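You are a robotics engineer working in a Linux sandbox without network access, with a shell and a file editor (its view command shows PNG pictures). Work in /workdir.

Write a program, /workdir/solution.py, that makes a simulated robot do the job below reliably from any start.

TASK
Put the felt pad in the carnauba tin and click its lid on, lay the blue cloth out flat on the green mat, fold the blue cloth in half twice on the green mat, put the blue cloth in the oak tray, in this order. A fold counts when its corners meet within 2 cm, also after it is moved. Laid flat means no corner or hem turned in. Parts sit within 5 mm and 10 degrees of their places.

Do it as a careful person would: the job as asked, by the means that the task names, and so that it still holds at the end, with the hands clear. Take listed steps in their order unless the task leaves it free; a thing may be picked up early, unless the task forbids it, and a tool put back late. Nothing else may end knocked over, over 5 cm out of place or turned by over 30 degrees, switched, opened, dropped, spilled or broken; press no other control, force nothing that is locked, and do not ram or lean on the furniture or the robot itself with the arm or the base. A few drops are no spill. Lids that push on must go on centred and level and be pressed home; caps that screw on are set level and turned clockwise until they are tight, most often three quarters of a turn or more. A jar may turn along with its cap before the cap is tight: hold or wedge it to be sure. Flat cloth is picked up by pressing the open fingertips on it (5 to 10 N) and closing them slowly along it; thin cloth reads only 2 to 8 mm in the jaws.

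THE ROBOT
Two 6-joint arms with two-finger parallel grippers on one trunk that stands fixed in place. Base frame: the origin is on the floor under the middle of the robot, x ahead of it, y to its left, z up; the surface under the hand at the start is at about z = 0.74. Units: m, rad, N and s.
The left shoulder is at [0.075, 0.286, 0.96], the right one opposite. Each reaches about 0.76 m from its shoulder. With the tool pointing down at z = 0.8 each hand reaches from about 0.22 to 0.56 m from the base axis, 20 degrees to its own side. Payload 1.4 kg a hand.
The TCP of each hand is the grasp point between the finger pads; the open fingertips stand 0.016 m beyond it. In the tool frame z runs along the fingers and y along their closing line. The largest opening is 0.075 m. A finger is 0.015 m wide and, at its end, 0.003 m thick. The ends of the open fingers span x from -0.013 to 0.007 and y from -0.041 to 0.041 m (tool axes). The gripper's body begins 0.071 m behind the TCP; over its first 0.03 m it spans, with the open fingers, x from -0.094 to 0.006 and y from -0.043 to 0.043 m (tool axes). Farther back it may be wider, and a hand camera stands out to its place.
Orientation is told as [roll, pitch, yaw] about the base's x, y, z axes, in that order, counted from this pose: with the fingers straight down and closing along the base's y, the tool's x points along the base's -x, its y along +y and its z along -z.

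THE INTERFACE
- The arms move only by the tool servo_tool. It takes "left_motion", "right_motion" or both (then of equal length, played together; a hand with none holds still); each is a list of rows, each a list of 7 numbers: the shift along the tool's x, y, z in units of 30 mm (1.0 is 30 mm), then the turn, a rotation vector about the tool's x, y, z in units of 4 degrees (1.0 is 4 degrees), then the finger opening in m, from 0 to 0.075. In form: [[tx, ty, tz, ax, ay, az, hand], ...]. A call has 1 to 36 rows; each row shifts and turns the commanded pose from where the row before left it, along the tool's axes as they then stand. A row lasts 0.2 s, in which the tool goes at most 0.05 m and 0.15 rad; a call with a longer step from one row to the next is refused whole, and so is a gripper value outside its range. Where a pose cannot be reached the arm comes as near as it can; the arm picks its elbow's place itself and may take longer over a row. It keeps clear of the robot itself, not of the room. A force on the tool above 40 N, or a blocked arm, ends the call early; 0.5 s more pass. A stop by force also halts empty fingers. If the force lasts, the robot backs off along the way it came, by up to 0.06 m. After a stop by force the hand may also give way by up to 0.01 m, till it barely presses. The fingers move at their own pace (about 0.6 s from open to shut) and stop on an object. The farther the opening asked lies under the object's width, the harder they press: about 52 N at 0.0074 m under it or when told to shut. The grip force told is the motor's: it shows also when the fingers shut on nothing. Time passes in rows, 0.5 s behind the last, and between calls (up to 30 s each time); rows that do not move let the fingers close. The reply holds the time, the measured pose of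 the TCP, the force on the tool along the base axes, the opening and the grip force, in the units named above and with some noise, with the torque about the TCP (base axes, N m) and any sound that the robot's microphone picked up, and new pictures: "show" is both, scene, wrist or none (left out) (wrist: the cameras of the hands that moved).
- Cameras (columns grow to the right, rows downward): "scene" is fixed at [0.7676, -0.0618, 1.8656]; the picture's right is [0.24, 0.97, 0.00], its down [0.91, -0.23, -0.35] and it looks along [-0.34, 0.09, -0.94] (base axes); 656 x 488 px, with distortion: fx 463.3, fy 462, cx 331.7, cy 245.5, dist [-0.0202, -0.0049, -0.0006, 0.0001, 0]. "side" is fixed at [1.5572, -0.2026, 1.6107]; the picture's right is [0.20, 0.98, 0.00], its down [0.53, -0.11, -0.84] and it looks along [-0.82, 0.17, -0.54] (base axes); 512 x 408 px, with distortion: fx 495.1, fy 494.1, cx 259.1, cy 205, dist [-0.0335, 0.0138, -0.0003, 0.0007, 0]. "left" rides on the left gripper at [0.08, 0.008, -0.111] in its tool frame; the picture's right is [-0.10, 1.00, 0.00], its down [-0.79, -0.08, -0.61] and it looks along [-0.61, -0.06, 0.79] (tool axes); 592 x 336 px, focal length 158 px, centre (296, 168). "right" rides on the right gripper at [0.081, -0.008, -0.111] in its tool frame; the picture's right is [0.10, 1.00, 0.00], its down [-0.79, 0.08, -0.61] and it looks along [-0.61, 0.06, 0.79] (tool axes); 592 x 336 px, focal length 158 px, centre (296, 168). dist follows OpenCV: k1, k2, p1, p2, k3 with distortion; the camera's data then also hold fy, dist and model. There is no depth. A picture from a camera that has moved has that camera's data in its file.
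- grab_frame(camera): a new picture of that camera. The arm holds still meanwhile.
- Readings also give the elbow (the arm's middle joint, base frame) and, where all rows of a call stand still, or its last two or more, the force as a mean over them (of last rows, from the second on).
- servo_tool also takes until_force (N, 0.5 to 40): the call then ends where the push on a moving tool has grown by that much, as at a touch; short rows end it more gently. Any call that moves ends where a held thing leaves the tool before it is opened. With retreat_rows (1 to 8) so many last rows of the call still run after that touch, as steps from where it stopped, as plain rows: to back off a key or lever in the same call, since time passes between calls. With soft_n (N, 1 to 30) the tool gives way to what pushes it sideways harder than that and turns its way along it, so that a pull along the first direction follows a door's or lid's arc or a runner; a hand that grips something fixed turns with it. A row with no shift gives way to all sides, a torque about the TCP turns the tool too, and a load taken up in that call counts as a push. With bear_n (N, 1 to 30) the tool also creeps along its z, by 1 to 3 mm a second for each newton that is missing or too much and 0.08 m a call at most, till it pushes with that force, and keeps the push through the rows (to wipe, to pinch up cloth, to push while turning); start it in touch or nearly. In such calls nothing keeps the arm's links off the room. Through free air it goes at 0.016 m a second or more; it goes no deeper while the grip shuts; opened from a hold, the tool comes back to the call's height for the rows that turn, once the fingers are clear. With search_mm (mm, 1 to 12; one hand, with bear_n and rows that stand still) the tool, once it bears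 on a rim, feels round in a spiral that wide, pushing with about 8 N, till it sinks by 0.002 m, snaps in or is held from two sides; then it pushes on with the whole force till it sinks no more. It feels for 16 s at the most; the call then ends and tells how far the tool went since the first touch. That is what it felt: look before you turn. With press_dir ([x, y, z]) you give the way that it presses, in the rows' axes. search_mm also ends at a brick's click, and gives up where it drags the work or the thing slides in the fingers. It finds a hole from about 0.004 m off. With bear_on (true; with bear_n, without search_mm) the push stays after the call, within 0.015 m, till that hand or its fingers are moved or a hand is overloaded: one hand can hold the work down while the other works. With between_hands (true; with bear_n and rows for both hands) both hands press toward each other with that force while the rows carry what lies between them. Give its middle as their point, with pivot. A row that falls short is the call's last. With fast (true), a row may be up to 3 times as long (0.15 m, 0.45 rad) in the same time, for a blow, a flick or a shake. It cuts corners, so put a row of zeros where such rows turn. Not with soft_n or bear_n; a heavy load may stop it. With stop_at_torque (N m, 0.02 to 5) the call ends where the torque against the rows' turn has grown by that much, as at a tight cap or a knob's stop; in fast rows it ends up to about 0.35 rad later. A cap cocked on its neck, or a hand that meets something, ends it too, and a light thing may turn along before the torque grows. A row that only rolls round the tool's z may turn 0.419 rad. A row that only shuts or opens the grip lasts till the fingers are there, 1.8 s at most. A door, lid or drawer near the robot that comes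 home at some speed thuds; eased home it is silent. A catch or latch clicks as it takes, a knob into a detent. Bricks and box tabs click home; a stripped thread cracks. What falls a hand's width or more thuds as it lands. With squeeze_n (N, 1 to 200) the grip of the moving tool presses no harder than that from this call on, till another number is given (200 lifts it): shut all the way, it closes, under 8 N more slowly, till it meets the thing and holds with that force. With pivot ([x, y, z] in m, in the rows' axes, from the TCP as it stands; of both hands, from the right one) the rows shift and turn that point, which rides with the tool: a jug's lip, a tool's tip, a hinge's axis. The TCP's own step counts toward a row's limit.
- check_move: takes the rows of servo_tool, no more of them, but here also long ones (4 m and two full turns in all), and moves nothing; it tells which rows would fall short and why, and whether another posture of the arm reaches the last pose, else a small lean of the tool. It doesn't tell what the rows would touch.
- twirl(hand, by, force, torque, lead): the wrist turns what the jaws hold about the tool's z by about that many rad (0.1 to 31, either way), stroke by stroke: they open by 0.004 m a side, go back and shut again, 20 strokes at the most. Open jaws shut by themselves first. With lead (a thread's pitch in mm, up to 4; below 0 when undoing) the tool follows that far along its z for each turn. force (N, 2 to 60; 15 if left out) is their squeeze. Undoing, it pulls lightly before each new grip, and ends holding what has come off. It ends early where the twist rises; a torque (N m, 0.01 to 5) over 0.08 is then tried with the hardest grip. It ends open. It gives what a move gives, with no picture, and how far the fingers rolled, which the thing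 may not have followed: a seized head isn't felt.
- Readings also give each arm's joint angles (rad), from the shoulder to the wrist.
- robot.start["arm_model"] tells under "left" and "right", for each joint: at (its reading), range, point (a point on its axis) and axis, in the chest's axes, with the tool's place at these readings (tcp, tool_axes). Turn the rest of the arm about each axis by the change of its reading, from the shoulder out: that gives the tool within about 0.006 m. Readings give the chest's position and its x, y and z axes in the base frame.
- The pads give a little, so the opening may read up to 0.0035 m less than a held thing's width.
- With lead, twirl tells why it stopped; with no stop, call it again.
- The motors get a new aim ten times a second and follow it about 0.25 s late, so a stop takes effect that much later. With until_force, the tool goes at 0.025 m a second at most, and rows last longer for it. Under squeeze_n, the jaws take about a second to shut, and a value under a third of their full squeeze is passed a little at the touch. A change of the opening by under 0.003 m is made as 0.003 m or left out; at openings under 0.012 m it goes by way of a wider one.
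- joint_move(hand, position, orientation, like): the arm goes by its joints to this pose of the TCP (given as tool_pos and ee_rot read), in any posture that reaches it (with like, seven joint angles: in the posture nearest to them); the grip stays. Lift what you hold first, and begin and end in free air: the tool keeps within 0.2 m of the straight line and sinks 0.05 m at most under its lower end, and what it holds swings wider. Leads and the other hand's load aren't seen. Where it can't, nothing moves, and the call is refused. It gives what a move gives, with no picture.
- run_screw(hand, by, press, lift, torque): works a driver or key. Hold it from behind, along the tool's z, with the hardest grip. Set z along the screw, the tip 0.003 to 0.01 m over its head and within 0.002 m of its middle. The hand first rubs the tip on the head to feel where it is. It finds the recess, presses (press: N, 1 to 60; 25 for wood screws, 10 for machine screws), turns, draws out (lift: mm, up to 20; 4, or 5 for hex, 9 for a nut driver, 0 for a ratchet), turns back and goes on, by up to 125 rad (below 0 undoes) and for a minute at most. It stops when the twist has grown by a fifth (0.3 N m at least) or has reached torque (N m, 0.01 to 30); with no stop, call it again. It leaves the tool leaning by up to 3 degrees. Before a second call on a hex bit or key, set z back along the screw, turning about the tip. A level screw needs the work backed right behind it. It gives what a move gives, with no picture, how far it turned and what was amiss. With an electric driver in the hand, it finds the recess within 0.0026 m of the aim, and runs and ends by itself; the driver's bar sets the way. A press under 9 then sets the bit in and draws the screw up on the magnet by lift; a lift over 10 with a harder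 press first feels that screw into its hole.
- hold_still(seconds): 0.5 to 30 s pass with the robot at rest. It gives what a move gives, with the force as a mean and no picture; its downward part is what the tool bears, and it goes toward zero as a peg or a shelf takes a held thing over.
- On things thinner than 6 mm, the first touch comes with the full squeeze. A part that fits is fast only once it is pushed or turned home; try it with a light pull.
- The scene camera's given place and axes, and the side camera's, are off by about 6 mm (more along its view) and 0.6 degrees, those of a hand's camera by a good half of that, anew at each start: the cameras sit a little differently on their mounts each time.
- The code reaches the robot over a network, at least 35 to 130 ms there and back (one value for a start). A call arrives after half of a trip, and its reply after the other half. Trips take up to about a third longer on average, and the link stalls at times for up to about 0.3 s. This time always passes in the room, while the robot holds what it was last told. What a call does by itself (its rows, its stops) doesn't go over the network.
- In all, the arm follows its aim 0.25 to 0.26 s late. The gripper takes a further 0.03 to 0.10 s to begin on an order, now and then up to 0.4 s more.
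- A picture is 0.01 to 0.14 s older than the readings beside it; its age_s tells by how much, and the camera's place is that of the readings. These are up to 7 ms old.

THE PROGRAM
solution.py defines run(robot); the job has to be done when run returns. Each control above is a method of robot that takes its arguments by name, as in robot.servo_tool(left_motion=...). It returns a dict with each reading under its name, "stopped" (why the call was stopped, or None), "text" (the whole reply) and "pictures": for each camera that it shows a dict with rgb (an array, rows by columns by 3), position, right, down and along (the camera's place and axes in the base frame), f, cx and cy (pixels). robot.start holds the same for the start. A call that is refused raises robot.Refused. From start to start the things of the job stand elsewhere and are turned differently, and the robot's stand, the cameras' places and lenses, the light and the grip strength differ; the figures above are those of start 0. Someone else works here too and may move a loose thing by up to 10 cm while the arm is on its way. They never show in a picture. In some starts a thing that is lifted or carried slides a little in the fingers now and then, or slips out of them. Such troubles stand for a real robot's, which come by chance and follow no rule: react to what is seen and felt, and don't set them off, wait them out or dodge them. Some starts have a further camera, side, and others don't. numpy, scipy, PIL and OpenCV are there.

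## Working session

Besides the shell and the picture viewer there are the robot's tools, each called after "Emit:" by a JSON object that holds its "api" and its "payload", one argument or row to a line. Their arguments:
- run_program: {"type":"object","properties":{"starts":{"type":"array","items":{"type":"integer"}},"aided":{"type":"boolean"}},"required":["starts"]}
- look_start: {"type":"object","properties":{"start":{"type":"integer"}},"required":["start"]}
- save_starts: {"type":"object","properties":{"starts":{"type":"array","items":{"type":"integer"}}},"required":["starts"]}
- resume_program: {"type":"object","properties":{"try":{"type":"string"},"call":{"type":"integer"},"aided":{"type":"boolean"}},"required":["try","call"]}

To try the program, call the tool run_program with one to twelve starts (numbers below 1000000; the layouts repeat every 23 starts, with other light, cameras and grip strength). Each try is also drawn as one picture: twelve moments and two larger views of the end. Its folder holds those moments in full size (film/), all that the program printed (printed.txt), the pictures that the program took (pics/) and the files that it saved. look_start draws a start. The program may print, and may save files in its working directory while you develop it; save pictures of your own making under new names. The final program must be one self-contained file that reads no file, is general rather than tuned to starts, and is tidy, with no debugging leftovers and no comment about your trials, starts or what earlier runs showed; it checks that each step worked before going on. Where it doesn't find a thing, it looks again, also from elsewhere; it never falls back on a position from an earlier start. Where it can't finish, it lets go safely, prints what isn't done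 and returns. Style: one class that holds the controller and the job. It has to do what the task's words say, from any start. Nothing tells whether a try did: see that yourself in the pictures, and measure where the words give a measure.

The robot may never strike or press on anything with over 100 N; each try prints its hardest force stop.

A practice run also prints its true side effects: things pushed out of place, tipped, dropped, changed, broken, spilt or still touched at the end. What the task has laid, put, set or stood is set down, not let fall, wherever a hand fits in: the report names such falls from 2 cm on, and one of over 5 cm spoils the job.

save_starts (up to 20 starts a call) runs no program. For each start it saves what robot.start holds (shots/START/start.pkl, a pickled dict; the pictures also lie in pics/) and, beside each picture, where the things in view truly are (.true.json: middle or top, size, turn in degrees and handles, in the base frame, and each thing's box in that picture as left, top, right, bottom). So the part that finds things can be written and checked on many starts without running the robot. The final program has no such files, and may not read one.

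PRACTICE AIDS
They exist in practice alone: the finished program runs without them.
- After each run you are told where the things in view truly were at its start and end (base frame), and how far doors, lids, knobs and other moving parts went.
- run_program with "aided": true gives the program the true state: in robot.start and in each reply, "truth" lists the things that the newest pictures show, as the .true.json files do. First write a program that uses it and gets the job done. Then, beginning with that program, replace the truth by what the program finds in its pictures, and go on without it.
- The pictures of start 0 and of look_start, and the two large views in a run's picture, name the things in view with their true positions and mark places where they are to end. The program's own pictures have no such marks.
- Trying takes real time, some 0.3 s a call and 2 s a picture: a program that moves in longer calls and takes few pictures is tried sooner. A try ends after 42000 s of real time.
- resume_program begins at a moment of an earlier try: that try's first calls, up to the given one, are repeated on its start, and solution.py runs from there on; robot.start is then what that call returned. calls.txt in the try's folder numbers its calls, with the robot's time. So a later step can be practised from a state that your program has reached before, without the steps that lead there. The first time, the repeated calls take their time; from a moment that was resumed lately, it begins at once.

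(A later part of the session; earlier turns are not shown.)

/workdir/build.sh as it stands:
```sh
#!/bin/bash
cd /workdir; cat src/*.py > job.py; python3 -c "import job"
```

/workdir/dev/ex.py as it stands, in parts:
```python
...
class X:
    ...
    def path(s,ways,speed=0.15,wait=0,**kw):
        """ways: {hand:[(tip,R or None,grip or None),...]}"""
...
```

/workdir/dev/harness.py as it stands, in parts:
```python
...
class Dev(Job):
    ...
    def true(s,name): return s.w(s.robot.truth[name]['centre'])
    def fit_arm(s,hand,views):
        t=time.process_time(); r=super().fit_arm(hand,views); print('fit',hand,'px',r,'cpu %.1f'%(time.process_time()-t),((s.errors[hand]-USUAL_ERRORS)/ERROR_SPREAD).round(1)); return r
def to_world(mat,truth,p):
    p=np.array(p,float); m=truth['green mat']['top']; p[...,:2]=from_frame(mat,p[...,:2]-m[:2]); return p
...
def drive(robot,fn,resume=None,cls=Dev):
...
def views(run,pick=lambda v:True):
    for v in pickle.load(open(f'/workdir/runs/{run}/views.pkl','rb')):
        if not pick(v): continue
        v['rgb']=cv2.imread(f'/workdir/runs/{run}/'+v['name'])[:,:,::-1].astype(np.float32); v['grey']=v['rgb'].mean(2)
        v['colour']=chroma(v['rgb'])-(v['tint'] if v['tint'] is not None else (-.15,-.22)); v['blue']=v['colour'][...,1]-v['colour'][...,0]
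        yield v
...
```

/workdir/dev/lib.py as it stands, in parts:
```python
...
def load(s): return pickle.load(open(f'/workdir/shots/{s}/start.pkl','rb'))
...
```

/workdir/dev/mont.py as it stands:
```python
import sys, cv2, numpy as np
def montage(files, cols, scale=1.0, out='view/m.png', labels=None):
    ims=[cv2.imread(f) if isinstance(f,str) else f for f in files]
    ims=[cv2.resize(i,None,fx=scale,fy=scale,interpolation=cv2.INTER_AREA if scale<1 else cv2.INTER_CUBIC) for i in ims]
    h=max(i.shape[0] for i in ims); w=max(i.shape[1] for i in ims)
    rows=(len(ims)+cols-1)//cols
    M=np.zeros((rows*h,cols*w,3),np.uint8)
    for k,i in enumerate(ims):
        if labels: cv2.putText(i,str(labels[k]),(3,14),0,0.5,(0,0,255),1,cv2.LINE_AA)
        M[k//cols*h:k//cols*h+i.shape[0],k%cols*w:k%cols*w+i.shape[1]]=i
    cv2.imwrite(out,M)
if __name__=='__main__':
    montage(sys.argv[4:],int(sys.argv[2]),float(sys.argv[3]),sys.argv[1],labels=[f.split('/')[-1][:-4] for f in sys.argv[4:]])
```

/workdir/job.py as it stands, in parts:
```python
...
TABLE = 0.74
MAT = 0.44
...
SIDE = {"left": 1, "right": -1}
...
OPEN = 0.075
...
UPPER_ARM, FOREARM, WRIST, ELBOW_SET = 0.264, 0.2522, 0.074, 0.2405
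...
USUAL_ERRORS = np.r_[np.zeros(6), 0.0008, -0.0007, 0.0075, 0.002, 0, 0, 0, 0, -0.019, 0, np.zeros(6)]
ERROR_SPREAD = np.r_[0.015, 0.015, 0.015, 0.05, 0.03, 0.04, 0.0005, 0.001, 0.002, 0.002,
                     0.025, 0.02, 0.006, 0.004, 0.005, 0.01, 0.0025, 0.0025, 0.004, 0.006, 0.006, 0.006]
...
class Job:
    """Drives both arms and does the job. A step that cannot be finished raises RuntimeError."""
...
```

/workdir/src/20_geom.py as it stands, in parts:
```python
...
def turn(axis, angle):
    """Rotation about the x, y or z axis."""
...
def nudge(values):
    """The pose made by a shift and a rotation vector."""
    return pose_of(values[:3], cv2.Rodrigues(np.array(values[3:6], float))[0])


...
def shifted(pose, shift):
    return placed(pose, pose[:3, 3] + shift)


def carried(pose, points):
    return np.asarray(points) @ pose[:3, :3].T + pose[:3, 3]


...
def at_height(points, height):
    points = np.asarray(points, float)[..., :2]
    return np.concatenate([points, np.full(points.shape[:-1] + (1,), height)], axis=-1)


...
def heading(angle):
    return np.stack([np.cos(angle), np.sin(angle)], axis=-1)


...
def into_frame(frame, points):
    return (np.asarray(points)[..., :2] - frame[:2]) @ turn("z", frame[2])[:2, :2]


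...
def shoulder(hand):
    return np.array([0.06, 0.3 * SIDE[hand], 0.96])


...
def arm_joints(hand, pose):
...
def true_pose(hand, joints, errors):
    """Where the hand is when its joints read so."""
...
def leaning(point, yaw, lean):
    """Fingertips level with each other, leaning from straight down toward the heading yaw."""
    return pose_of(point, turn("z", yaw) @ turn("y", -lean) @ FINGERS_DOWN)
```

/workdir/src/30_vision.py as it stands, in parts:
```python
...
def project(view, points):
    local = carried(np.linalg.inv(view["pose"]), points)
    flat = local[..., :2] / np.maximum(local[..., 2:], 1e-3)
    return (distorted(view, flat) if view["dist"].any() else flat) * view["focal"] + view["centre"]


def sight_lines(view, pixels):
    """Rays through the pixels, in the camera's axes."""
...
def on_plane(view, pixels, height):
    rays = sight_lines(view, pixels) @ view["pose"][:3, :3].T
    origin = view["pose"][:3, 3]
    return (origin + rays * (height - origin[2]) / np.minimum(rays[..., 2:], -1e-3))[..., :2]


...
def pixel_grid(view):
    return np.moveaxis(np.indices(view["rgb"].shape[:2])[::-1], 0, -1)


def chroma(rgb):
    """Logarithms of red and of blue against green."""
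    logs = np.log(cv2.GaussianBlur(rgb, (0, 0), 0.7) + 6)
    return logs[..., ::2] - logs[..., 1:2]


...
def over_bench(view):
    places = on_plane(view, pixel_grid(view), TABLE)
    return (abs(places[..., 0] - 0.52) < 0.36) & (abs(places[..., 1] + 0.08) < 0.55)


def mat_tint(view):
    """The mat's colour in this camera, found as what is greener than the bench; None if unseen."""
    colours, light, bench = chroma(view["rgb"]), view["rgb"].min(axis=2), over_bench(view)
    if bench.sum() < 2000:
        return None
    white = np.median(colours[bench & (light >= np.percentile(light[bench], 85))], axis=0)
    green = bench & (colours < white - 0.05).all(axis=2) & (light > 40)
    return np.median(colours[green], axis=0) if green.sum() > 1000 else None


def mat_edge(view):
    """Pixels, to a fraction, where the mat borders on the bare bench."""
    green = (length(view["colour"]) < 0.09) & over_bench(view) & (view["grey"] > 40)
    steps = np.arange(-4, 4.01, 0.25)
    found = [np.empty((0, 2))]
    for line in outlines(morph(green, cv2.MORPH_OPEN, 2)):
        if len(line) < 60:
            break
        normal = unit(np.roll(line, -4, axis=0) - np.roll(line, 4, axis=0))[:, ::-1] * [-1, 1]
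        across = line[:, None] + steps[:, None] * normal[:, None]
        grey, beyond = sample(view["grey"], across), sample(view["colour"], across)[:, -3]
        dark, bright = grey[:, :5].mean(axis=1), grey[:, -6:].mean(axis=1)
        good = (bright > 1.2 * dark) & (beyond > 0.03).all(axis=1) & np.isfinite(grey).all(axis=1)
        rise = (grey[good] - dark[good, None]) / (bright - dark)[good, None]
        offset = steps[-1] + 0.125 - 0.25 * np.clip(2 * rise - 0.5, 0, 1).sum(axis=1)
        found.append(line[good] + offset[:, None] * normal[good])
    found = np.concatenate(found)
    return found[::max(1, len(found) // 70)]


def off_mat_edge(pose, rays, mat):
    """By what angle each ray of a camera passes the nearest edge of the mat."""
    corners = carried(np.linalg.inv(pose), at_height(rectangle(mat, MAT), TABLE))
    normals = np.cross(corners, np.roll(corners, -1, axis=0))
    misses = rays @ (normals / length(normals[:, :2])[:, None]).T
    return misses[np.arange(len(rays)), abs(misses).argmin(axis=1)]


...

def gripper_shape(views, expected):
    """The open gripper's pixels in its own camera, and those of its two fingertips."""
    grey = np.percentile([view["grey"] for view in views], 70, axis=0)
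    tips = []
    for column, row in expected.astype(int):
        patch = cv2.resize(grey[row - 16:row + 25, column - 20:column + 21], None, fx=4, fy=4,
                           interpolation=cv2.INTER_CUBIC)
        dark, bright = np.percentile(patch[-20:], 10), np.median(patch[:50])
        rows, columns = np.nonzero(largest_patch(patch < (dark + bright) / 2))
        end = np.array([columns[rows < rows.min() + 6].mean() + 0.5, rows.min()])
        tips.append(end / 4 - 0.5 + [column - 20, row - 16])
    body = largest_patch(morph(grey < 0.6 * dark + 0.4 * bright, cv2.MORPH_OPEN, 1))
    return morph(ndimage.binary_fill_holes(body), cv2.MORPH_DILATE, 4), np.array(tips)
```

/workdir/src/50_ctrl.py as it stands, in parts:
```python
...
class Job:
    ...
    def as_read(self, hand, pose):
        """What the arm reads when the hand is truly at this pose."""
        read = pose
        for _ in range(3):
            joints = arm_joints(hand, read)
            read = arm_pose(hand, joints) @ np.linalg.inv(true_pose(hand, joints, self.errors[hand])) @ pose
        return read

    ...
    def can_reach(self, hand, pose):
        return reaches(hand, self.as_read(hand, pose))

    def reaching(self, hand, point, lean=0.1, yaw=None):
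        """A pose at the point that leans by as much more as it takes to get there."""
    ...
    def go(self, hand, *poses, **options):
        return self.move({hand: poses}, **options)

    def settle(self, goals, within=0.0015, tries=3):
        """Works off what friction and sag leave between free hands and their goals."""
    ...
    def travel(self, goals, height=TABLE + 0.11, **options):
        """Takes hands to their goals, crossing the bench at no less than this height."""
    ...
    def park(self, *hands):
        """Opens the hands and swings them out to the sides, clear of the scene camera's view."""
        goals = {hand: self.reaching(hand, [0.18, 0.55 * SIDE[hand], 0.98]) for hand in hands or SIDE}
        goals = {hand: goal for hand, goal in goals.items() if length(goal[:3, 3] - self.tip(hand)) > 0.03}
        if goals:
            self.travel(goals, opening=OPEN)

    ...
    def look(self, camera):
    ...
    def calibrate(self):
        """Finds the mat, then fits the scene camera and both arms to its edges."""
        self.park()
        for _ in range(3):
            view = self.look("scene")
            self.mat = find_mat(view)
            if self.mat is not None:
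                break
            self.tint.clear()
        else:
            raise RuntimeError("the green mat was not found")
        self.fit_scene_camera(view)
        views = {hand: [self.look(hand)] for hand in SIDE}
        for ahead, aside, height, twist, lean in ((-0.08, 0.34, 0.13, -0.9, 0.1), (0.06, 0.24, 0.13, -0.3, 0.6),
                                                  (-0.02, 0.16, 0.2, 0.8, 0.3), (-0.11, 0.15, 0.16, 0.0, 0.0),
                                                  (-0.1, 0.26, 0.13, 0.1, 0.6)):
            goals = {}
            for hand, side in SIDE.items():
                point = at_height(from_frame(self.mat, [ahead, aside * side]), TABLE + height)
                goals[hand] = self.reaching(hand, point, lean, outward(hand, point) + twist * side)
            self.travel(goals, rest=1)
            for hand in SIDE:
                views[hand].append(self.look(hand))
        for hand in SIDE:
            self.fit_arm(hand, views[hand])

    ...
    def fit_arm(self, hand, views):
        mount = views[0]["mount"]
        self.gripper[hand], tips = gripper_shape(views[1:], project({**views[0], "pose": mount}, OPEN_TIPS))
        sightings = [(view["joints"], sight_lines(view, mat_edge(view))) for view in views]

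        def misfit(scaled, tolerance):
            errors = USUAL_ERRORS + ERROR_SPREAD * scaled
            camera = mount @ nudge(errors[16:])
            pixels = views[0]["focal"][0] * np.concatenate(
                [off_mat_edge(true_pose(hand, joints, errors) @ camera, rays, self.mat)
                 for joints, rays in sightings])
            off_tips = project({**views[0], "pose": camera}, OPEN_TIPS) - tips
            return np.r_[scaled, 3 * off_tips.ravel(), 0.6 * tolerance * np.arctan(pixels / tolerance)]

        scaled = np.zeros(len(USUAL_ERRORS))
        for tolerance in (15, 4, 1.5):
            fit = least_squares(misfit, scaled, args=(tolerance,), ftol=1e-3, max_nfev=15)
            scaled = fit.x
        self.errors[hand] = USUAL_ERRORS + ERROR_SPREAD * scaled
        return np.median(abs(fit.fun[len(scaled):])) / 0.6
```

View /workdir/view/m.png

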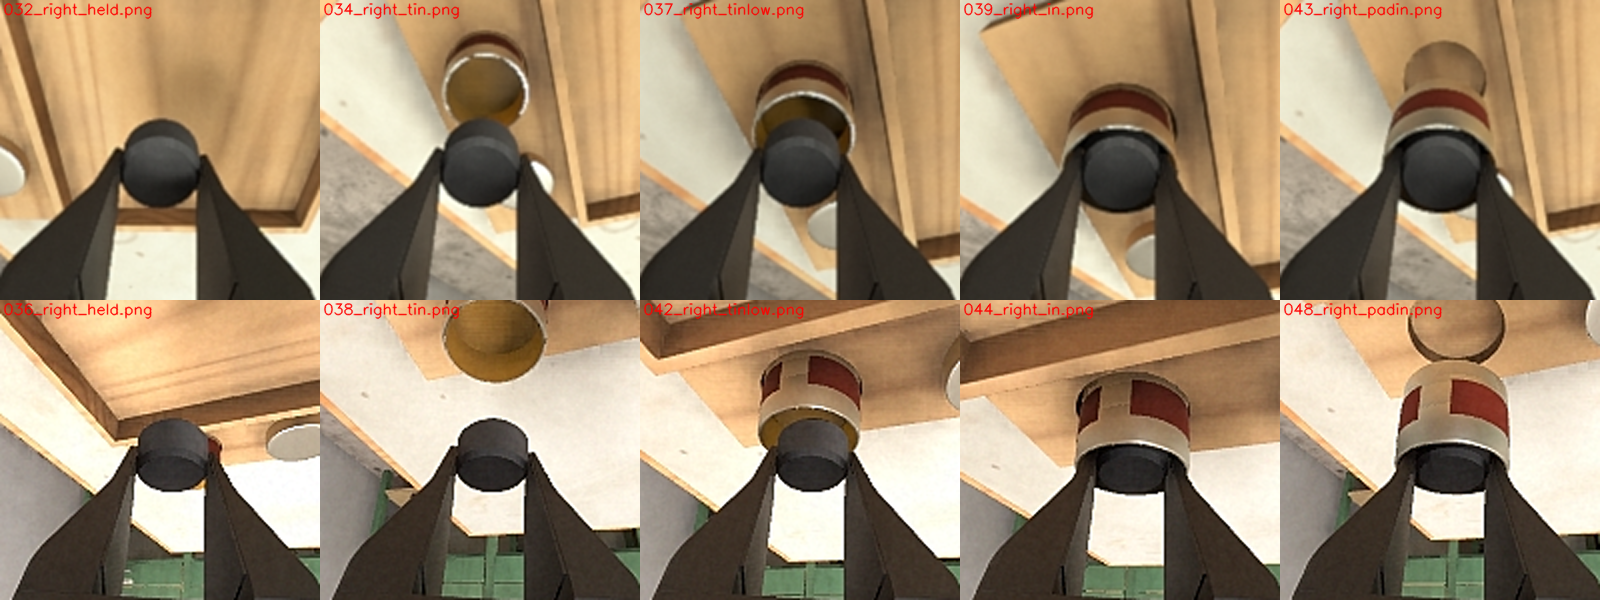

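```bash
cd /workdir; grep -v calibrate runs/006_start7/log.txt | cut -c1-200 | sed -n 5,28p; grep calibrate runs/006_start2/log.txt | cut -c1-200; cat > dev/a.py <<'E'
from harness import *
from mont import *
ims=[]
for v in views('006_start2',lambda v:v['camera']=='left'):
    im=v['rgb'][:,:,::-1].astype(np.uint8).copy(); print(v['tint'],mat_tint(v))
    for p in mat_edge(v): cv2.circle(im,tuple(p.astype(int)),2,(0,0,255),-1)
    ims.append(im)
montage(ims,3,.7)
E
python3 dev/a.py
```

```text
lean 0.49
#22 t29+3.1 exp r[ 0.45  -0.467  0.845] F[ 2 -1  0] w74.9 g0 
#24 t30+1.1 exp r[ 0.45  -0.468  0.794] F[0 0 1] w74.9 g0 
#26 t31+1.0 exp r[ 0.45  -0.467  0.789] F[0 0 0] w74.9 g0 
#27 t32+0.8 settle r[ 0.444 -0.465  0.783] F[ 1 -1  1] w74.9 g0 
#28 t33+0.8 settle r[ 0.444 -0.465  0.783] F[ 0  0 -1] w74.9 g0 
#29 t33+0.8 settle r[ 0.444 -0.466  0.785] F[0 0 0] w74.9 g0 
#30 t34+1.0 exp r[ 0.449 -0.466  0.759] F[-1 -1  1] w74.9 g0 
#31 t35+0.8 settle r[ 0.445 -0.467  0.756] F[ 1 -1  0] w74.9 g0 
#32 t36+0.8 settle r[ 0.444 -0.465  0.755] F[0 0 0] w74.9 g0 
#33 t37+0.8 settle r[ 0.444 -0.465  0.756] F[0 1 0] w74.9 g0 
[ 0.444 -0.465  0.757]
#34 t40+3.6 exp r[ 0.442 -0.465  0.756] F[ 0  0 -1] w33.9 g9 
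{'name': 'felt pad', 'centre': [0.443, -0.473, 0.758], 'size': [0.041, 0.041, 0.019], 'yaw': 91.0, 'tilt': 0, 'foot_top_z': [0.748, 0.767]}
#35 t42+1.2 exp r[ 0.448 -0.467  0.847] F[-1  0 -1] w33.1 g12 
[ 0.002 -0.     0.001] 0
#37 t43+1.5 exp r[ 0.583 -0.495  0.852] F[-5  2 -1] w33.1 g13 
[ 0.012 -0.001 -0.007]
#39 t44+1.0 exp r[ 0.571 -0.49   0.804] F[ 4 -2  1] w33.1 g12 
#40 t45+0.9 settle r[ 0.569 -0.492  0.809] F[ 1 -1  0] w33.1 g13 
#41 t46+0.8 settle r[ 0.567 -0.491  0.807] F[ 1  0 -2] w33.1 g12 
#43 t48+2.6 exp r[ 0.575 -0.494  0.784] F[1 0 0] w32.8 g10 stopped in row 2 (right hand): the force on the tool changed by as much as 
in [ 0.003 -0.001  0.012]
#45 t54+5.7 exp r[ 0.576 -0.494  0.784] F[0 0 2] w33.1 g0 
#5 t10+5.3 calibrate l[0.332 0.158 0.871] F[-1  1  0] w75.0 g0 r[ 0.333 -0.524  0.872] F[0 0 1] w75.0 g0 
#8 t12+2.5 calibrate l[0.477 0.052 0.874] F[-2  1  0] w75.0 g0 r[ 0.481 -0.425  0.871] F[0 0 0] w75.0 g0 
#11 t15+3.1 calibrate l[ 0.397 -0.024  0.941] F[-1  2 -2] w75.0 g0 r[ 0.395 -0.346  0.937] F[0 0 0] w75.0 g0 
#14 t18+3.1 calibrate l[ 0.305 -0.034  0.903] F[0 0 0] w75.0 g0 r[ 0.305 -0.333  0.9  ] F[0 0 0] w75.0 g0 
#17 t21+2.5 calibrate l[0.32  0.071 0.872] F[ 1 -1  0] w75.0 g0 r[ 0.321 -0.447  0.873] F[0 0 0] w75.0 g0 
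[-0.167 -0.318] [-0.167 -0.318]
[-0.167 -0.318] [-0.178 -0.18 ]
[-0.167 -0.318] [-0.187 -0.19 ]
[-0.167 -0.318] [-0.189 -0.189]
[-0.167 -0.318] [-0.193 -0.191]
[-0.167 -0.318] [-0.18  -0.181]
```

View /workdir/view/m.png

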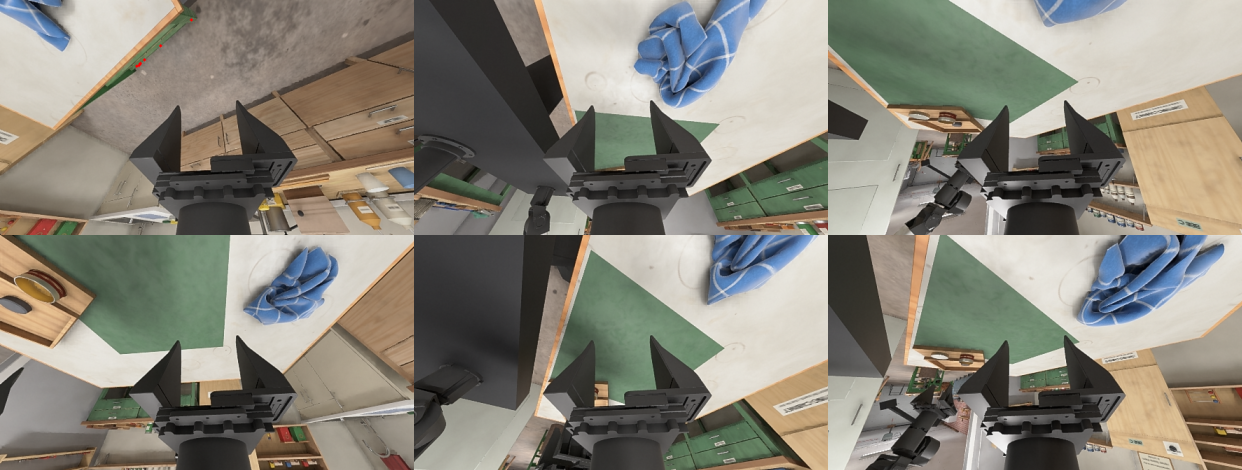

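```bash
cd /workdir; cat > dev/a.py <<'E'
from harness import *
from mont import *
ims=[]
for s in(7,0):
  for v in views(f'006_start{s}',lambda v:v['tag'] in('pad','held','tin','tinlow')):
    im=cv2.resize(v['rgb'][:,:,::-1].astype(np.uint8),None,fx=2,fy=2,interpolation=cv2.INTER_CUBIC)
    for n,r,dz in(('carnauba wax tin',.026,.021),('felt pad',.019,.0095),('carnauba tin lid',.028,.006)):
        c=to_world(v['mat'],v['truth'],v['truth'][n]['centre'])
        P=project(v,at_height(c[:2]+r*heading(np.arange(0,6.28,.4)),c[2]+dz))
        for p in P: cv2.circle(im,tuple((p*2+1).astype(int)),1,(255,0,255),-1)
    ims.append(im[:420,400:760]); print(v['tag'],v['joints'],to_world(v['mat'],v['truth'],v['truth']['felt pad']['centre'])-v['hands']['right'][:3,3])
montage(ims,5,.9)
E
python3 dev/a.py
```

```text
pad [-0.399  0.47   1.777  0.501  1.58   0.03 ] [-0.007  0.002 -0.088]
pad [-0.4    0.564  1.855  0.328  1.579  0.03 ] [-0.007  0.002 -0.037]
held [-0.399  0.464  1.771  0.52   1.582  0.027] [ 0.002 -0.     0.001]
tin [-0.357  1.055  0.726  0.966  1.572  0.02 ] [ 0.012 -0.001 -0.007]
tinlow [-0.358  0.992  1.02   0.746  1.579  0.026] [ 0.007  0.001 -0.003]
pad [-0.354  0.396  1.834  0.778  1.576  0.102] [-0.003  0.002 -0.085]
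pad [-0.355  0.493  1.919  0.595  1.575  0.099] [-0.003  0.002 -0.033]
held [-0.348  0.388  1.828  0.805  1.574  0.101] [-0.     0.     0.002]
tin [-0.287  0.939  0.885  1.181  1.573  0.096] [0.    0.    0.004]
tinlow [-0.286  0.969  0.992  1.052  1.574  0.096] [ 0.    -0.     0.003]
```

View /workdir/view/m.png

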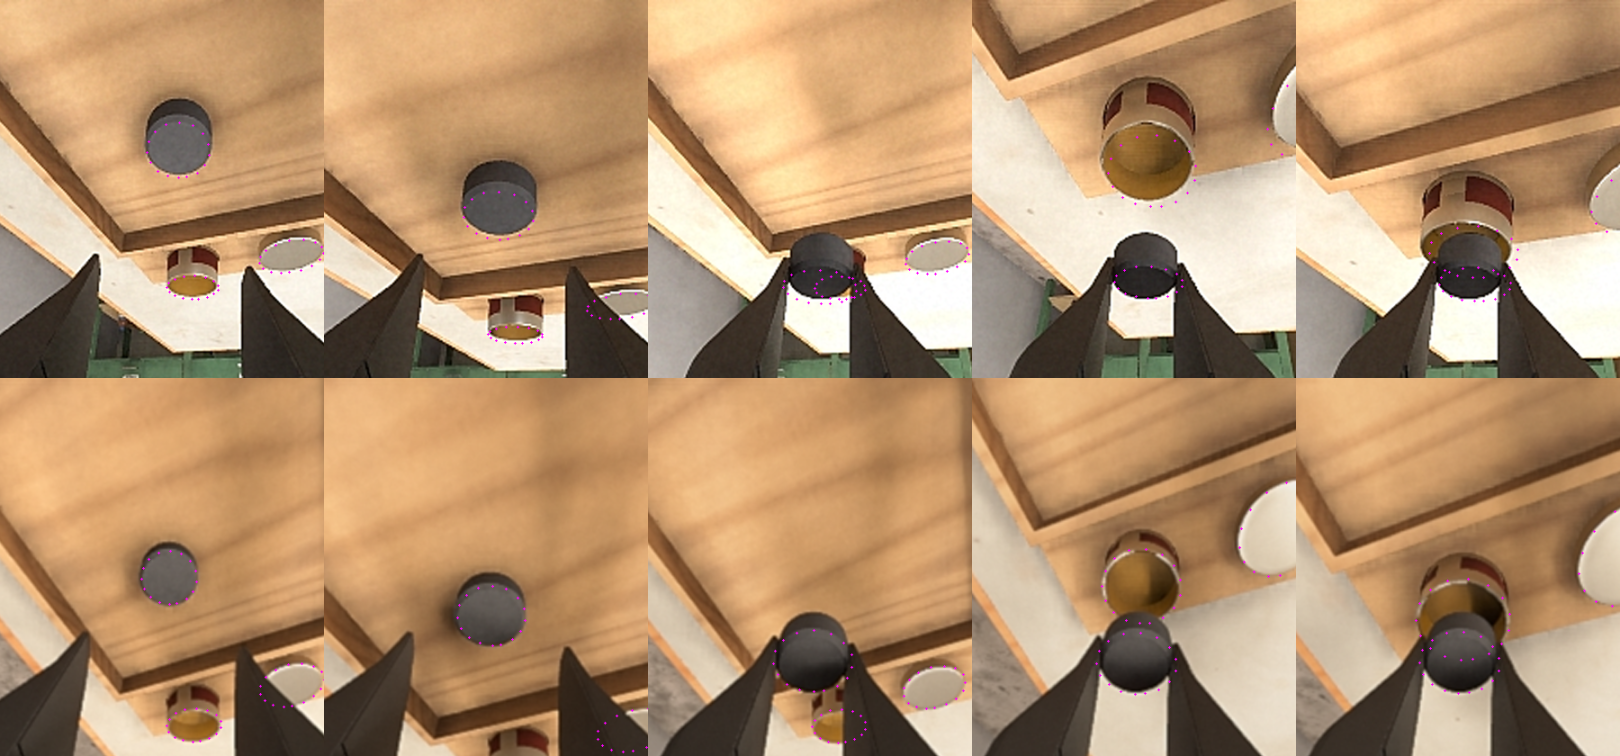

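```bash
cd /workdir; python3 - <<'E'
import re
p='src/30_vision.py'; s=open(p).read()
a=s.index('def mat_tint'); b=s.index('def mat_edge')
s=s[:a]+'''def mat_tint(view, mat):
    """The mat's colour in this camera, found as what is greener than the bench; None if unseen."""
    colours, light, bench = chroma(view["rgb"]), view["rgb"].min(axis=2), over_bench(view)
    if bench.sum() < 2000:
        return None
    white = np.median(colours[bench & (light >= np.percentile(light[bench], 85))], axis=0)
    green = bench & (colours < white - 0.05).all(axis=2) & (light > 40)
    if mat is not None:
        green &= abs(into_frame(mat, on_plane(view, pixel_grid(view), TABLE))).max(axis=2) < MAT / 2
    return np.median(colours[green], axis=0) if green.sum() > 2500 else None


'''+s[b:]
open(p,'w').write(s)
p='src/50_ctrl.py'; s=open(p).read()
s=s.replace("mat_tint(view)","mat_tint(view, self.mat)")
a=s.index('        views = {hand: [self.look(hand)]'); b=s.index('            goals = {}\n            for hand, side')
s=s[:a]+'''        views = {hand: [] for hand in SIDE}
        for ahead, aside, height, twist, lean in ((-0.08, 0.32, 0.15, -0.7, 0.0), (0.1, 0.22, 0.16, -0.3, 0.3),
                                                  (0.0, 0.15, 0.2, 0.8, 0.2), (-0.1, 0.15, 0.16, 0.2, -0.1),
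                                                  (-0.1, 0.2, 0.13, -0.1, 0.6)):
'''+s[b:]
s=s.replace("gripper_shape(views[1:],","gripper_shape(views,")
open(p,'w').write(s)
E
./build.sh
cat > solution.py <<'E'
import sys; sys.path.insert(0,'/workdir/dev')
from harness import *
def exp(j):
    j.calibrate(); j.park('left'); h='right'
    def P(p,z): return j.reaching(h,at_height(p,z),.1)
    pad=j.true('felt pad')
    j.travel({h:P(pad,.84)}); j.look(h,'pad'); pad=j.true('felt pad')
    j.go(h,P(pad,.79)); j.look(h,'pad'); pad=j.true('felt pad'); j.go(h,P(pad,.785)); 
    j.go(h,P(pad,.753),speed=.08); j.settle({h:P(pad,.753)})
    j.go(h,None,opening=0); j.go(h,P(pad,.86))
    rng=np.random.default_rng(1); ps=[]
    while len(ps)<45:
        a=rng.uniform(-.8,.9); p=at_height(shoulder(h)[:2]+heading(a)*rng.uniform(.3,.7),.84+rng.uniform(0,.55)**2)
        T=leaning(p,a+rng.uniform(-.7,.7),rng.uniform(-.15,1.1)); q=arm_joints(h,j.as_read(h,T))
        if j.can_reach(h,T) and (q[2]<1.3 or rng.random()<.4): ps.append((a,T))
    for a,T in sorted(ps,key=lambda t:t[0]):
        j.travel({h:T},height=.84,rest=1); j.look(h,'probe')
    j.travel({h:P(pad,.755)}); j.go(h,None,opening=OPEN); j.go(h,P(pad,.86))
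def run(robot): drive(robot,exp)
E
```

```text
(no output)
```

Emit:
{"api": "run_program", "payload": {
  "starts": [0,5,7,14],
  "aided": true
}}

```text
start 0: the program ran to its end; ended at 167 s after 120 calls; force stops 0; side effects: none; picture: runs/007_start0/film.png
truly, at the start (base frame, m): felt pad middle [0.379, -0.412, 0.757], turned 95.0 degrees; carnauba tin lid middle [0.506, -0.334, 0.765], turned 5.0 degrees; blue cloth middle [0.497, 0.381, 0.759], its own corners [[0.464, 0.439, 0.741], [0.408, 0.352, 0.753], [0.602, 0.358, 0.741], [0.563, 0.501, 0.741]], 25% lying open; green mat top [0.47, 0.02, 0.74], turned -90.0 degrees; oak tray top [0.355, -0.394, 0.748], turned 95.0 degrees; oak tray middle [0.397, -0.39, 0.756], turned 95.0 degrees; carnauba wax tin middle [0.515, -0.429, 0.769], turned 95.0 degrees
truly, at the end (base frame, m): felt pad middle [0.385, -0.412, 0.757], turned 96.0 degrees; carnauba tin lid middle [0.506, -0.334, 0.765], turned 5.0 degrees; blue cloth middle [0.497, 0.381, 0.759], its own corners [[0.464, 0.439, 0.741], [0.408, 0.352, 0.753], [0.602, 0.358, 0.741], [0.563, 0.501, 0.741]], 25% lying open; green mat top [0.47, 0.02, 0.74], turned -90.0 degrees; oak tray top [0.355, -0.394, 0.748], turned 95.0 degrees; oak tray middle [0.397, -0.39, 0.756], turned 95.0 degrees; carnauba wax tin middle [0.515, -0.429, 0.769], turned 95.0 degrees
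 real 200 cpu 3

start 5: the program ran to its end; ended at 167 s after 120 calls; force stops 0; side effects: none; picture: runs/007_start5/film.png
truly, at the start (base frame, m): felt pad middle [0.456, -0.479, 0.757], turned -21.0 degrees; carnauba tin lid middle [0.469, -0.628, 0.765], turned -111.0 degrees; blue cloth middle [0.556, 0.204, 0.76], its own corners [[0.527, 0.264, 0.741], [0.475, 0.183, 0.753], [0.625, 0.195, 0.741], [0.6, 0.32, 0.741]], 22% lying open; green mat top [0.52, -0.13, 0.74], turned -90.0 degrees; oak tray top [0.483, -0.466, 0.748], turned -21.0 degrees; carnauba wax tin middle [0.38, -0.594, 0.769], turned -21.0 degrees; oak tray middle [0.468, -0.505, 0.756], turned -21.0 degrees
truly, at the end (base frame, m): felt pad middle [0.459, -0.477, 0.757], turned -21.0 degrees; carnauba tin lid middle [0.469, -0.628, 0.765], turned -111.0 degrees; blue cloth middle [0.556, 0.204, 0.76], its own corners [[0.527, 0.264, 0.741], [0.475, 0.183, 0.753], [0.625, 0.195, 0.741], [0.6, 0.32, 0.741]], 22% lying open; green mat top [0.52, -0.13, 0.74], turned -90.0 degrees; oak tray top [0.483, -0.466, 0.748], turned -21.0 degrees; oak tray middle [0.468, -0.505, 0.756], turned -21.0 degrees; carnauba wax tin middle [0.38, -0.594, 0.769], turned -21.0 degrees
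 real 180 cpu 3

start 7: the program ran to its end; ended at 167 s after 122 calls; force stops 0; side effects: none; picture: runs/007_start7/film.png
truly, at the start (base frame, m): felt pad middle [0.443, -0.473, 0.757], turned 91.0 degrees; carnauba tin lid middle [0.576, -0.406, 0.765], turned 1.0 degrees; blue cloth middle [0.496, 0.241, 0.758], its own corners [[0.444, 0.27, 0.741], [0.416, 0.173, 0.75], [0.589, 0.243, 0.743], [0.544, 0.37, 0.741]], 26% lying open; green mat top [0.47, -0.08, 0.74], turned -90.0 degrees; oak tray top [0.421, -0.454, 0.748], turned 91.0 degrees; oak tray middle [0.463, -0.453, 0.756], turned 91.0 degrees; carnauba wax tin middle [0.578, -0.501, 0.769], turned 91.0 degrees
truly, at the end (base frame, m): felt pad middle [0.444, -0.474, 0.757], turned 101.0 degrees; carnauba tin lid middle [0.576, -0.406, 0.765], turned 1.0 degrees; blue cloth middle [0.496, 0.241, 0.758], its own corners [[0.444, 0.27, 0.741], [0.416, 0.173, 0.75], [0.589, 0.243, 0.743], [0.544, 0.37, 0.741]], 26% lying open; green mat top [0.47, -0.08, 0.74], turned -90.0 degrees; oak tray top [0.421, -0.454, 0.748], turned 91.0 degrees; oak tray middle [0.463, -0.453, 0.756], turned 91.0 degrees; carnauba wax tin middle [0.578, -0.501, 0.769], turned 91.0 degrees
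 real 189 cpu 3

start 14: the program ran to its end; ended at 164 s after 122 calls; force stops 0; side effects: none; picture: runs/007_start14/film.png
truly, at the start (base frame, m): felt pad middle [0.479, -0.42, 0.757], turned 168.0 degrees; carnauba tin lid middle [0.444, -0.275, 0.765], turned 78.0 degrees; blue cloth middle [0.562, 0.357, 0.758], its own corners [[0.541, 0.427, 0.741], [0.474, 0.355, 0.743], [0.642, 0.36, 0.741], [0.65, 0.439, 0.741]], 23% lying open; green mat top [0.52, 0.02, 0.74], turned -90.0 degrees; oak tray top [0.455, -0.437, 0.748], turned 168.0 degrees; oak tray middle [0.464, -0.396, 0.756], turned 168.0 degrees; carnauba wax tin middle [0.537, -0.296, 0.769], turned 168.0 degrees
truly, at the end (base frame, m): felt pad middle [0.473, -0.416, 0.757], turned 175.0 degrees; carnauba tin lid middle [0.444, -0.275, 0.765], turned 78.0 degrees; blue cloth middle [0.562, 0.357, 0.758], its own corners [[0.541, 0.427, 0.741], [0.474, 0.355, 0.743], [0.642, 0.36, 0.741], [0.65, 0.439, 0.741]], 23% lying open; green mat top [0.52, 0.02, 0.74], turned -90.0 degrees; oak tray top [0.455, -0.437, 0.748], turned 168.0 degrees; oak tray middle [0.464, -0.396, 0.756], turned 168.0 degrees; carnauba wax tin middle [0.537, -0.296, 0.769], turned 168.0 degrees
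 real 187 cpu 3
```

```bash
cd /workdir; cat > dev/cal3.py <<'E'
from harness import *
np.set_printoptions(precision=1)
D={}
for s in(0,5,7,14):
    ds=[]
    for v in views(f'007_start{s}',lambda v:v['tag']=='probe'):
        mat=np.r_[v['truth']['green mat']['top'][:2],0]; rays=sight_lines(v,mat_edge(v))
        rays=rays[abs(off_mat_edge(v['pose'],rays,v['mat']))*158<7][::3]
        ds.append((v['joints'],np.array(v['truth']['felt pad']['centre']),rays,mat,v['mount'],to_world(v['mat'],v['truth'],v['truth']['felt pad']['centre']),v['hands']['right']))
    D[s]=ds
    e=np.array([(d[5]-d[6][:3,3])@d[6][:3,:3] for d in ds])*1000; print(s,'online: mean',e.mean(0),'sd',e.std(0),'max',abs(e-e.mean(0)).max(0))
pickle.dump(D,open('dev/probe.pkl','wb'))
E
python3 dev/cal3.py
cat > dev/cal4.py <<'E'
from harness import *
np.set_printoptions(precision=1)
D=pickle.load(open('dev/probe.pkl','rb')); h='right'; Q0=np.array([0,.5,1.5,.7,1.57,0])
def model(q,e,x):
    T=true_pose(h,q+x[:6]*(q-Q0)+x[6:12]*((q-Q0)**2),e)
    sl=np.array([q[1],q[1]+q[2]-ELBOW_SET,q[1:4].sum(),q[1:4].sum()+np.pi/2,np.pi/2])
    return shifted(T,turn('z',q[0])@[x[12:17]@np.sin(sl),x[17],x[12:17]@np.cos(sl)])
z=1e-8
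for name,sig,k in(('base',[z]*18,1),('loose',[z]*18,5),('gain',[.02]*6+[z]*12,1),('gain2',[.02]*12+[z]*6,1),('links',[z]*12+[.01]*6,1)):
  print(name)
  for s,ds in D.items():
    def f(u):
        e=USUAL_ERRORS+ERROR_SPREAD*u[:22]*k; x=u[22:40]*sig; cam=ds[0][4]@nudge(e[16:]); Ts=[model(d[0],e,x) for d in ds]
        return np.concatenate([(carried(T,u[40:]*.005)-d[1])*1000 for T,d in zip(Ts,ds)]+[off_mat_edge(T@cam,d[2],d[3])*158*.5 for T,d in zip(Ts,ds)]+[u])
    o=least_squares(f,np.zeros(43),loss='soft_l1',ftol=1e-4); u=o.x; r=o.fun[:3*len(ds)].reshape(-1,3)
    print(' ',s,'cost %.0f'%o.cost,'sd',r.std(0),'px %.2f'%(np.median(abs(o.fun[3*len(ds):-43]))*2),((USUAL_ERRORS+ERROR_SPREAD*u[:22]*k)[:16]*1000).round(1),(u[22:40]*sig*1000)[np.array(sig)>z].round(0))
E
python3 dev/cal4.py | tr -s ' '
```

```text
0 online: mean [-0.2  0.3 -6.8] sd [1.4 1.1 1.2] max [3.3 2.6 2.9]
5 online: mean [ 3.3  1.4 -4.8] sd [1.4 1.7 2.1] max [2.6 4.1 5.7]
7 online: mean [ 5.1  1.  -5.6] sd [2.3 2.6 3.5] max [ 5.3  5.8 12.3]
14 online: mean [ 8.6 -0.2  1.7] sd [5.  1.  2.6] max [11.2  2.   6.6]
base
 0 cost 58 sd [0.6 0.9 0.4] px 0.30 [ 0. 3.9 13.6 17.9 2.6 -61.7 0.9 -0.2 7.8 3.7 8. 2.9 -1.7 -0.1 -22.9 0. ] []
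 5 cost 84 sd [1.1 0.8 1. ] px 0.25 [ 4.7 -5.7 13.2 -81.8 13.6 37.2 1.2 -0.1 6.7 1.3 -15.9 -2.7 2.5 3.7 -12.7 2.2] []
 7 cost 230 sd [3.2 0.9 1.9] px 0.43 [ -1. -2.8 13.8 -122. -5.2 -15.8 1.4 1.2 7.3 0.7 -22. -0.2 6.4 -4.2 -14.9 -0.6] []
 14 cost 209 sd [2.8 1.8 4.3] px 0.32 [ -3. 1.7 1.1 49.4 -15.9 -41.9 1. 0.2 6.6 1.9 12.2 1.6 -3.2 -4.9 -16.5 -1.5] []
loose
 0 cost 53 sd [0.6 0.9 0.5] px 0.30 [ -0.1 4.1 13.4 17.6 2.4 -63.3 0.9 -0.2 7.7 4. 8. 2.8 -1.7 0. -23. -0. ] []
 5 cost 77 sd [1.1 0.8 1. ] px 0.25 [ 4.8 -6.9 13.6 -81.8 14. 32.3 1.2 -0. 6.5 1.3 -15.8 -2.6 2.4 3.7 -12.3 2.3] []
 7 cost 224 sd [3.2 0.9 1.9] px 0.44 [ -1. -3.9 13.7 -122.1 -5.2 -15.4 1.4 1.4 7.2 0.5 -21.8 -0.2 6.5 -4.4 -14.4 -0.7] []
 14 cost 205 sd [2.8 1.8 4.3] px 0.32 [ -3. 1.3 -0.7 50.5 -16.4 -43.3 1. 0.5 5.6 1.8 12.3 1.6 -3.5 -5.3 -16. -1.6] []
gain
 0 cost 52 sd [0.6 0.9 0.4] px 0.27 [ -0.4 3.3 15.3 16.4 4.1 -62.6 0.7 -0.2 7.1 3.1 8.4 2.8 -1.9 -0.6 -21.6 -0.2] [ 1. 1. -1. -1. 1. -8.]
 5 cost 79 sd [1.1 0.8 0.9] px 0.23 [ 4.4 0.5 20.5 -82.8 12.4 36.3 -0.1 -0. 7.9 0.9 -14.7 -2.5 3. 3.6 -12.8 2.1] [ 2. 9. -3. -1. -4. 1.]
 7 cost 221 sd [2.9 1. 1.7] px 0.48 [ -1.7 -0.8 21.1 -126.9 -5.7 -16.5 0.4 1.6 9.9 -0. -19.8 0.1 6.2 -4.5 -13.8 -0.9] [ 4. 13. 3. 5. 1. -5.]
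 14 cost 199 sd [2.6 1.9 4. ] px 0.31 [ -3.2 6.4 -5.8 47.5 -17.7 -41.6 0.9 0.3 5.8 1.3 10.4 0.7 -2.6 -6.8 -13.4 -1.6] [-6. -3. -0. 0. -1. -7.]
gain2
 0 cost 47 sd [0.6 0.9 0.4] px 0.25 [ -1. 2.1 13. 16.4 5. -62.1 0.8 0.3 7.2 2.9 8.4 2.9 -1.8 -0.5 -21.7 -0.5] [ 0. -0. -1. -1. 1. -6. 2. 0. 1. 1. -6. -7.]
 5 cost 75 sd [1.1 0.8 0.8] px 0.22 [ 4.6 -3.5 19.2 -82.7 11.9 36.6 0.6 -0.2 6.9 1.2 -15.4 -2.7 3.3 3.4 -13.1 2.1] [ 1. 3. -3. -2. -5. 1. -1. 5. 1. 2. -1. -4.]
 7 cost 212 sd [2.9 1. 1.6] px 0.46 [ -2.2 -1.9 31.5 -121.5 -5.7 -16.6 0.6 -1.2 11.3 -0.8 -20. 0.3 5.1 -4.6 -13.7 -1.1] [ 4. 11. 1. 2. -0. -4. 0. 8. -2. -5. -8. -6.]
 14 cost 195 sd [2.6 1.9 4.1] px 0.30 [ -3.7 4.8 -3.5 46.4 -17. -41.3 1. 0.1 6.1 1.2 10.5 0.7 -2.6 -6.7 -13.6 -1.8] [-6. -4. -1. 0. 0. -7. 3. 3. -1. 1. -2. -4.]
links
 0 cost 55 sd [0.6 0.9 0.4] px 0.30 [ 0.4 6.2 13.8 17.7 2.2 -61.1 0.8 -0.4 6.4 3.7 8. 2.8 -2.3 0.1 -23. 0.2] [-0. -1. -2. 0. 1. -0.]
 5 cost 79 sd [1.2 0.9 0.9] px 0.22 [ 4.5 -2.3 15.9 -81.8 12.9 36.7 0.9 -0.9 6.7 1.2 -15.9 -2.6 1.4 3.7 -12.9 2.1] [ 1. -2. -0. 1. 2. 0.]
 7 cost 193 sd [2.5 1.2 1.5] px 0.40 [ -2.2 -26.3 37.5 -116.2 -5. -16.4 2.2 -0.9 7.9 0.6 -21.8 -0.3 -0.1 -4.6 -13.6 -1.1] [ 4. -2. 0. -0. 5. 1.]
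 14 cost 205 sd [2.6 1.8 4.3] px 0.32 [ -3. 7.8 -2.1 48.5 -15.9 -42. 0.7 0.2 4.8 1.7 12.6 1.1 -2.7 -4.9 -16. -1.5] [-1. -0. -2. 0. -0. 0.]
```

```bash
cd /workdir; cat > dev/cal5.py <<'E'
from harness import *
np.set_printoptions(precision=1)
D=pickle.load(open('dev/probe.pkl','rb')); h='right'; ref={}
for s,ds in D.items():
    def f(u):
        e=USUAL_ERRORS+ERROR_SPREAD*u[:22]; cam=ds[0][4]@nudge(e[16:]); Ts=[true_pose(h,d[0],e) for d in ds]
        return np.concatenate([(carried(T,u[22:]*.005)-d[1])@T[:3,:3]*300 for T,d in zip(Ts,ds)]+[off_mat_edge(T@cam,d[2],d[3])*158*.5 for T,d in zip(Ts,ds)]+[u])
    o=least_squares(f,np.zeros(25),loss='soft_l1',ftol=1e-4); r=o.fun[:3*len(ds)].reshape(-1,3)/.3; ref[s]=USUAL_ERRORS+ERROR_SPREAD*o.x[:22]
    if s in(7,14): print(s,r[:,0].round(),'\n',r[:,2].round())
print((np.array([np.pi-d[0][1:4].sum() for d in D[7]])*10).round())
class R: start=pickle.load(open('shots/0/start.pkl','rb'))
for name,U,S in(('old',USUAL_ERRORS.copy(),ERROR_SPREAD.copy()),('new',np.r_[0,.004,.009,0,0,0,.001,0,.0073,.002,0,0,0,0,-.018,0,np.zeros(6)],np.r_[.006,.008,.008,.06,.02,.04,.0003,.0005,.001,.0015,.025,.02,.005,.003,.004,.01,.0025,.0025,.004,.006,.006,.006])):
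  job.USUAL_ERRORS,job.ERROR_SPREAD=U,S
  for s,ds in D.items():
    vs=list(views(f'007_start{s}',lambda v:v['tag']=='calibrate' and v['camera']==h)); j=Job(R); j.mat=vs[0]['mat']; j.fit_arm(h,vs); e=[];a=[]
    for d in ds:
        A=true_pose(h,d[0],j.errors[h]); C=d[4]@nudge(j.errors[h][16:]); B=true_pose(h,d[0],ref[s])@d[4]@nudge(ref[s][16:])@np.linalg.inv(C)
        e.append((A[:3,3]-to_world(j.mat,vs[0]['truth'],B[:3,3]))*1000)
    e=np.array(e); print(name,s,'mean',e.mean(0),'sd',e.std(0),'max',abs(e).max(0))
E
python3 dev/cal5.py | tr -s ' '
```

```text
7 [-0. -2. 2. 1. 0. -0. -1. 0. 2. 1. -0. 0. -0. -1. -0. 0. -2. -0. 2. -1. 4. 0. 0. -1. 0. 0. -0. 4. -1. -0. -0. -1. 1. 1. 0. -0. 1. -0. -1. -1. -1. -2. -1. -1. 1.] 
 [ 1. 3. -1. 2. 2. 2. 2. 0. -7. 1. 1. -1. 0. -5. -1. -6. -12. -0. -1. 2. -4. 1. -4. 2. 1. 1. 2. -4. 2. 0. 1. -0. -1. -3. 1. 2. -1. -0. -5. 2. 1. 1. 2.
 0. 1.]
14 [ 9. 12. 9. 9. 10. 9. 9. 10. 11. 10. 10. -2. -0. -1. -0. -2. -3. -2. -1. -2. -1. -2. -0. -1. -1. -1. -2. -2. -1. -0. -1. -1. -1. -1. -1. -2. -1. -0. -1. -1. -1. -1. -2. -1. -1.] 
 [ 5. 4. 4. 5. 5. 4. 6. 4. 4. 4. 5. -1. -2. -1. -2. 0. -1. -1. -2. -1. -0. -2. -2. -2. -1. -1. -1. -1. -2. -2. -1. -1. -1. -1. -0. -1. -1. 0. -1. -0. -1. -1. 1. -1. -0.]
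[ 6. 2. 2. 9. 7. -2. 2. 9. 3. 1. 6. 8. 10. 8. 7. 9. 9. 7. -1. 7. 3. 3. 4. -1. 5. 5. 3. 1. 0. 9. 2. 6. 7. 2. 4. 9. 7. 6. 8. 3. 6. 5. 9. 7. 3.]
old 0 mean [ 0.5 -0.3 1. ] sd [1.3 1.1 1.4] max [2.8 3. 4.5]
old 5 mean [ 0.7 -0.4 0.4] sd [2.6 1.3 1.4] max [6.2 3.4 3.1]
old 7 mean [0.9 0.2 1.3] sd [2.5 1.3 0.7] max [5. 3.2 3.2]
old 14 mean [0.1 0.2 0.5] sd [0.9 0.6 1.5] max [1.7 1.4 3.2]
new 0 mean [ 0.4 -0.3 0.5] sd [1.3 0.8 1.1] max [2.7 2.2 3.3]
new 5 mean [ 0.6 -0.4 0.4] sd [2.5 1.2 1.3] max [5.7 3.3 2.9]
new 7 mean [ 0.2 -0.3 1.1] sd [2.3 1. 0.4] max [4.1 2.5 2.1]
new 14 mean [0.5 0.3 0. ] sd [1.1 0.6 1.4] max [2.6 1.7 3.5]
```

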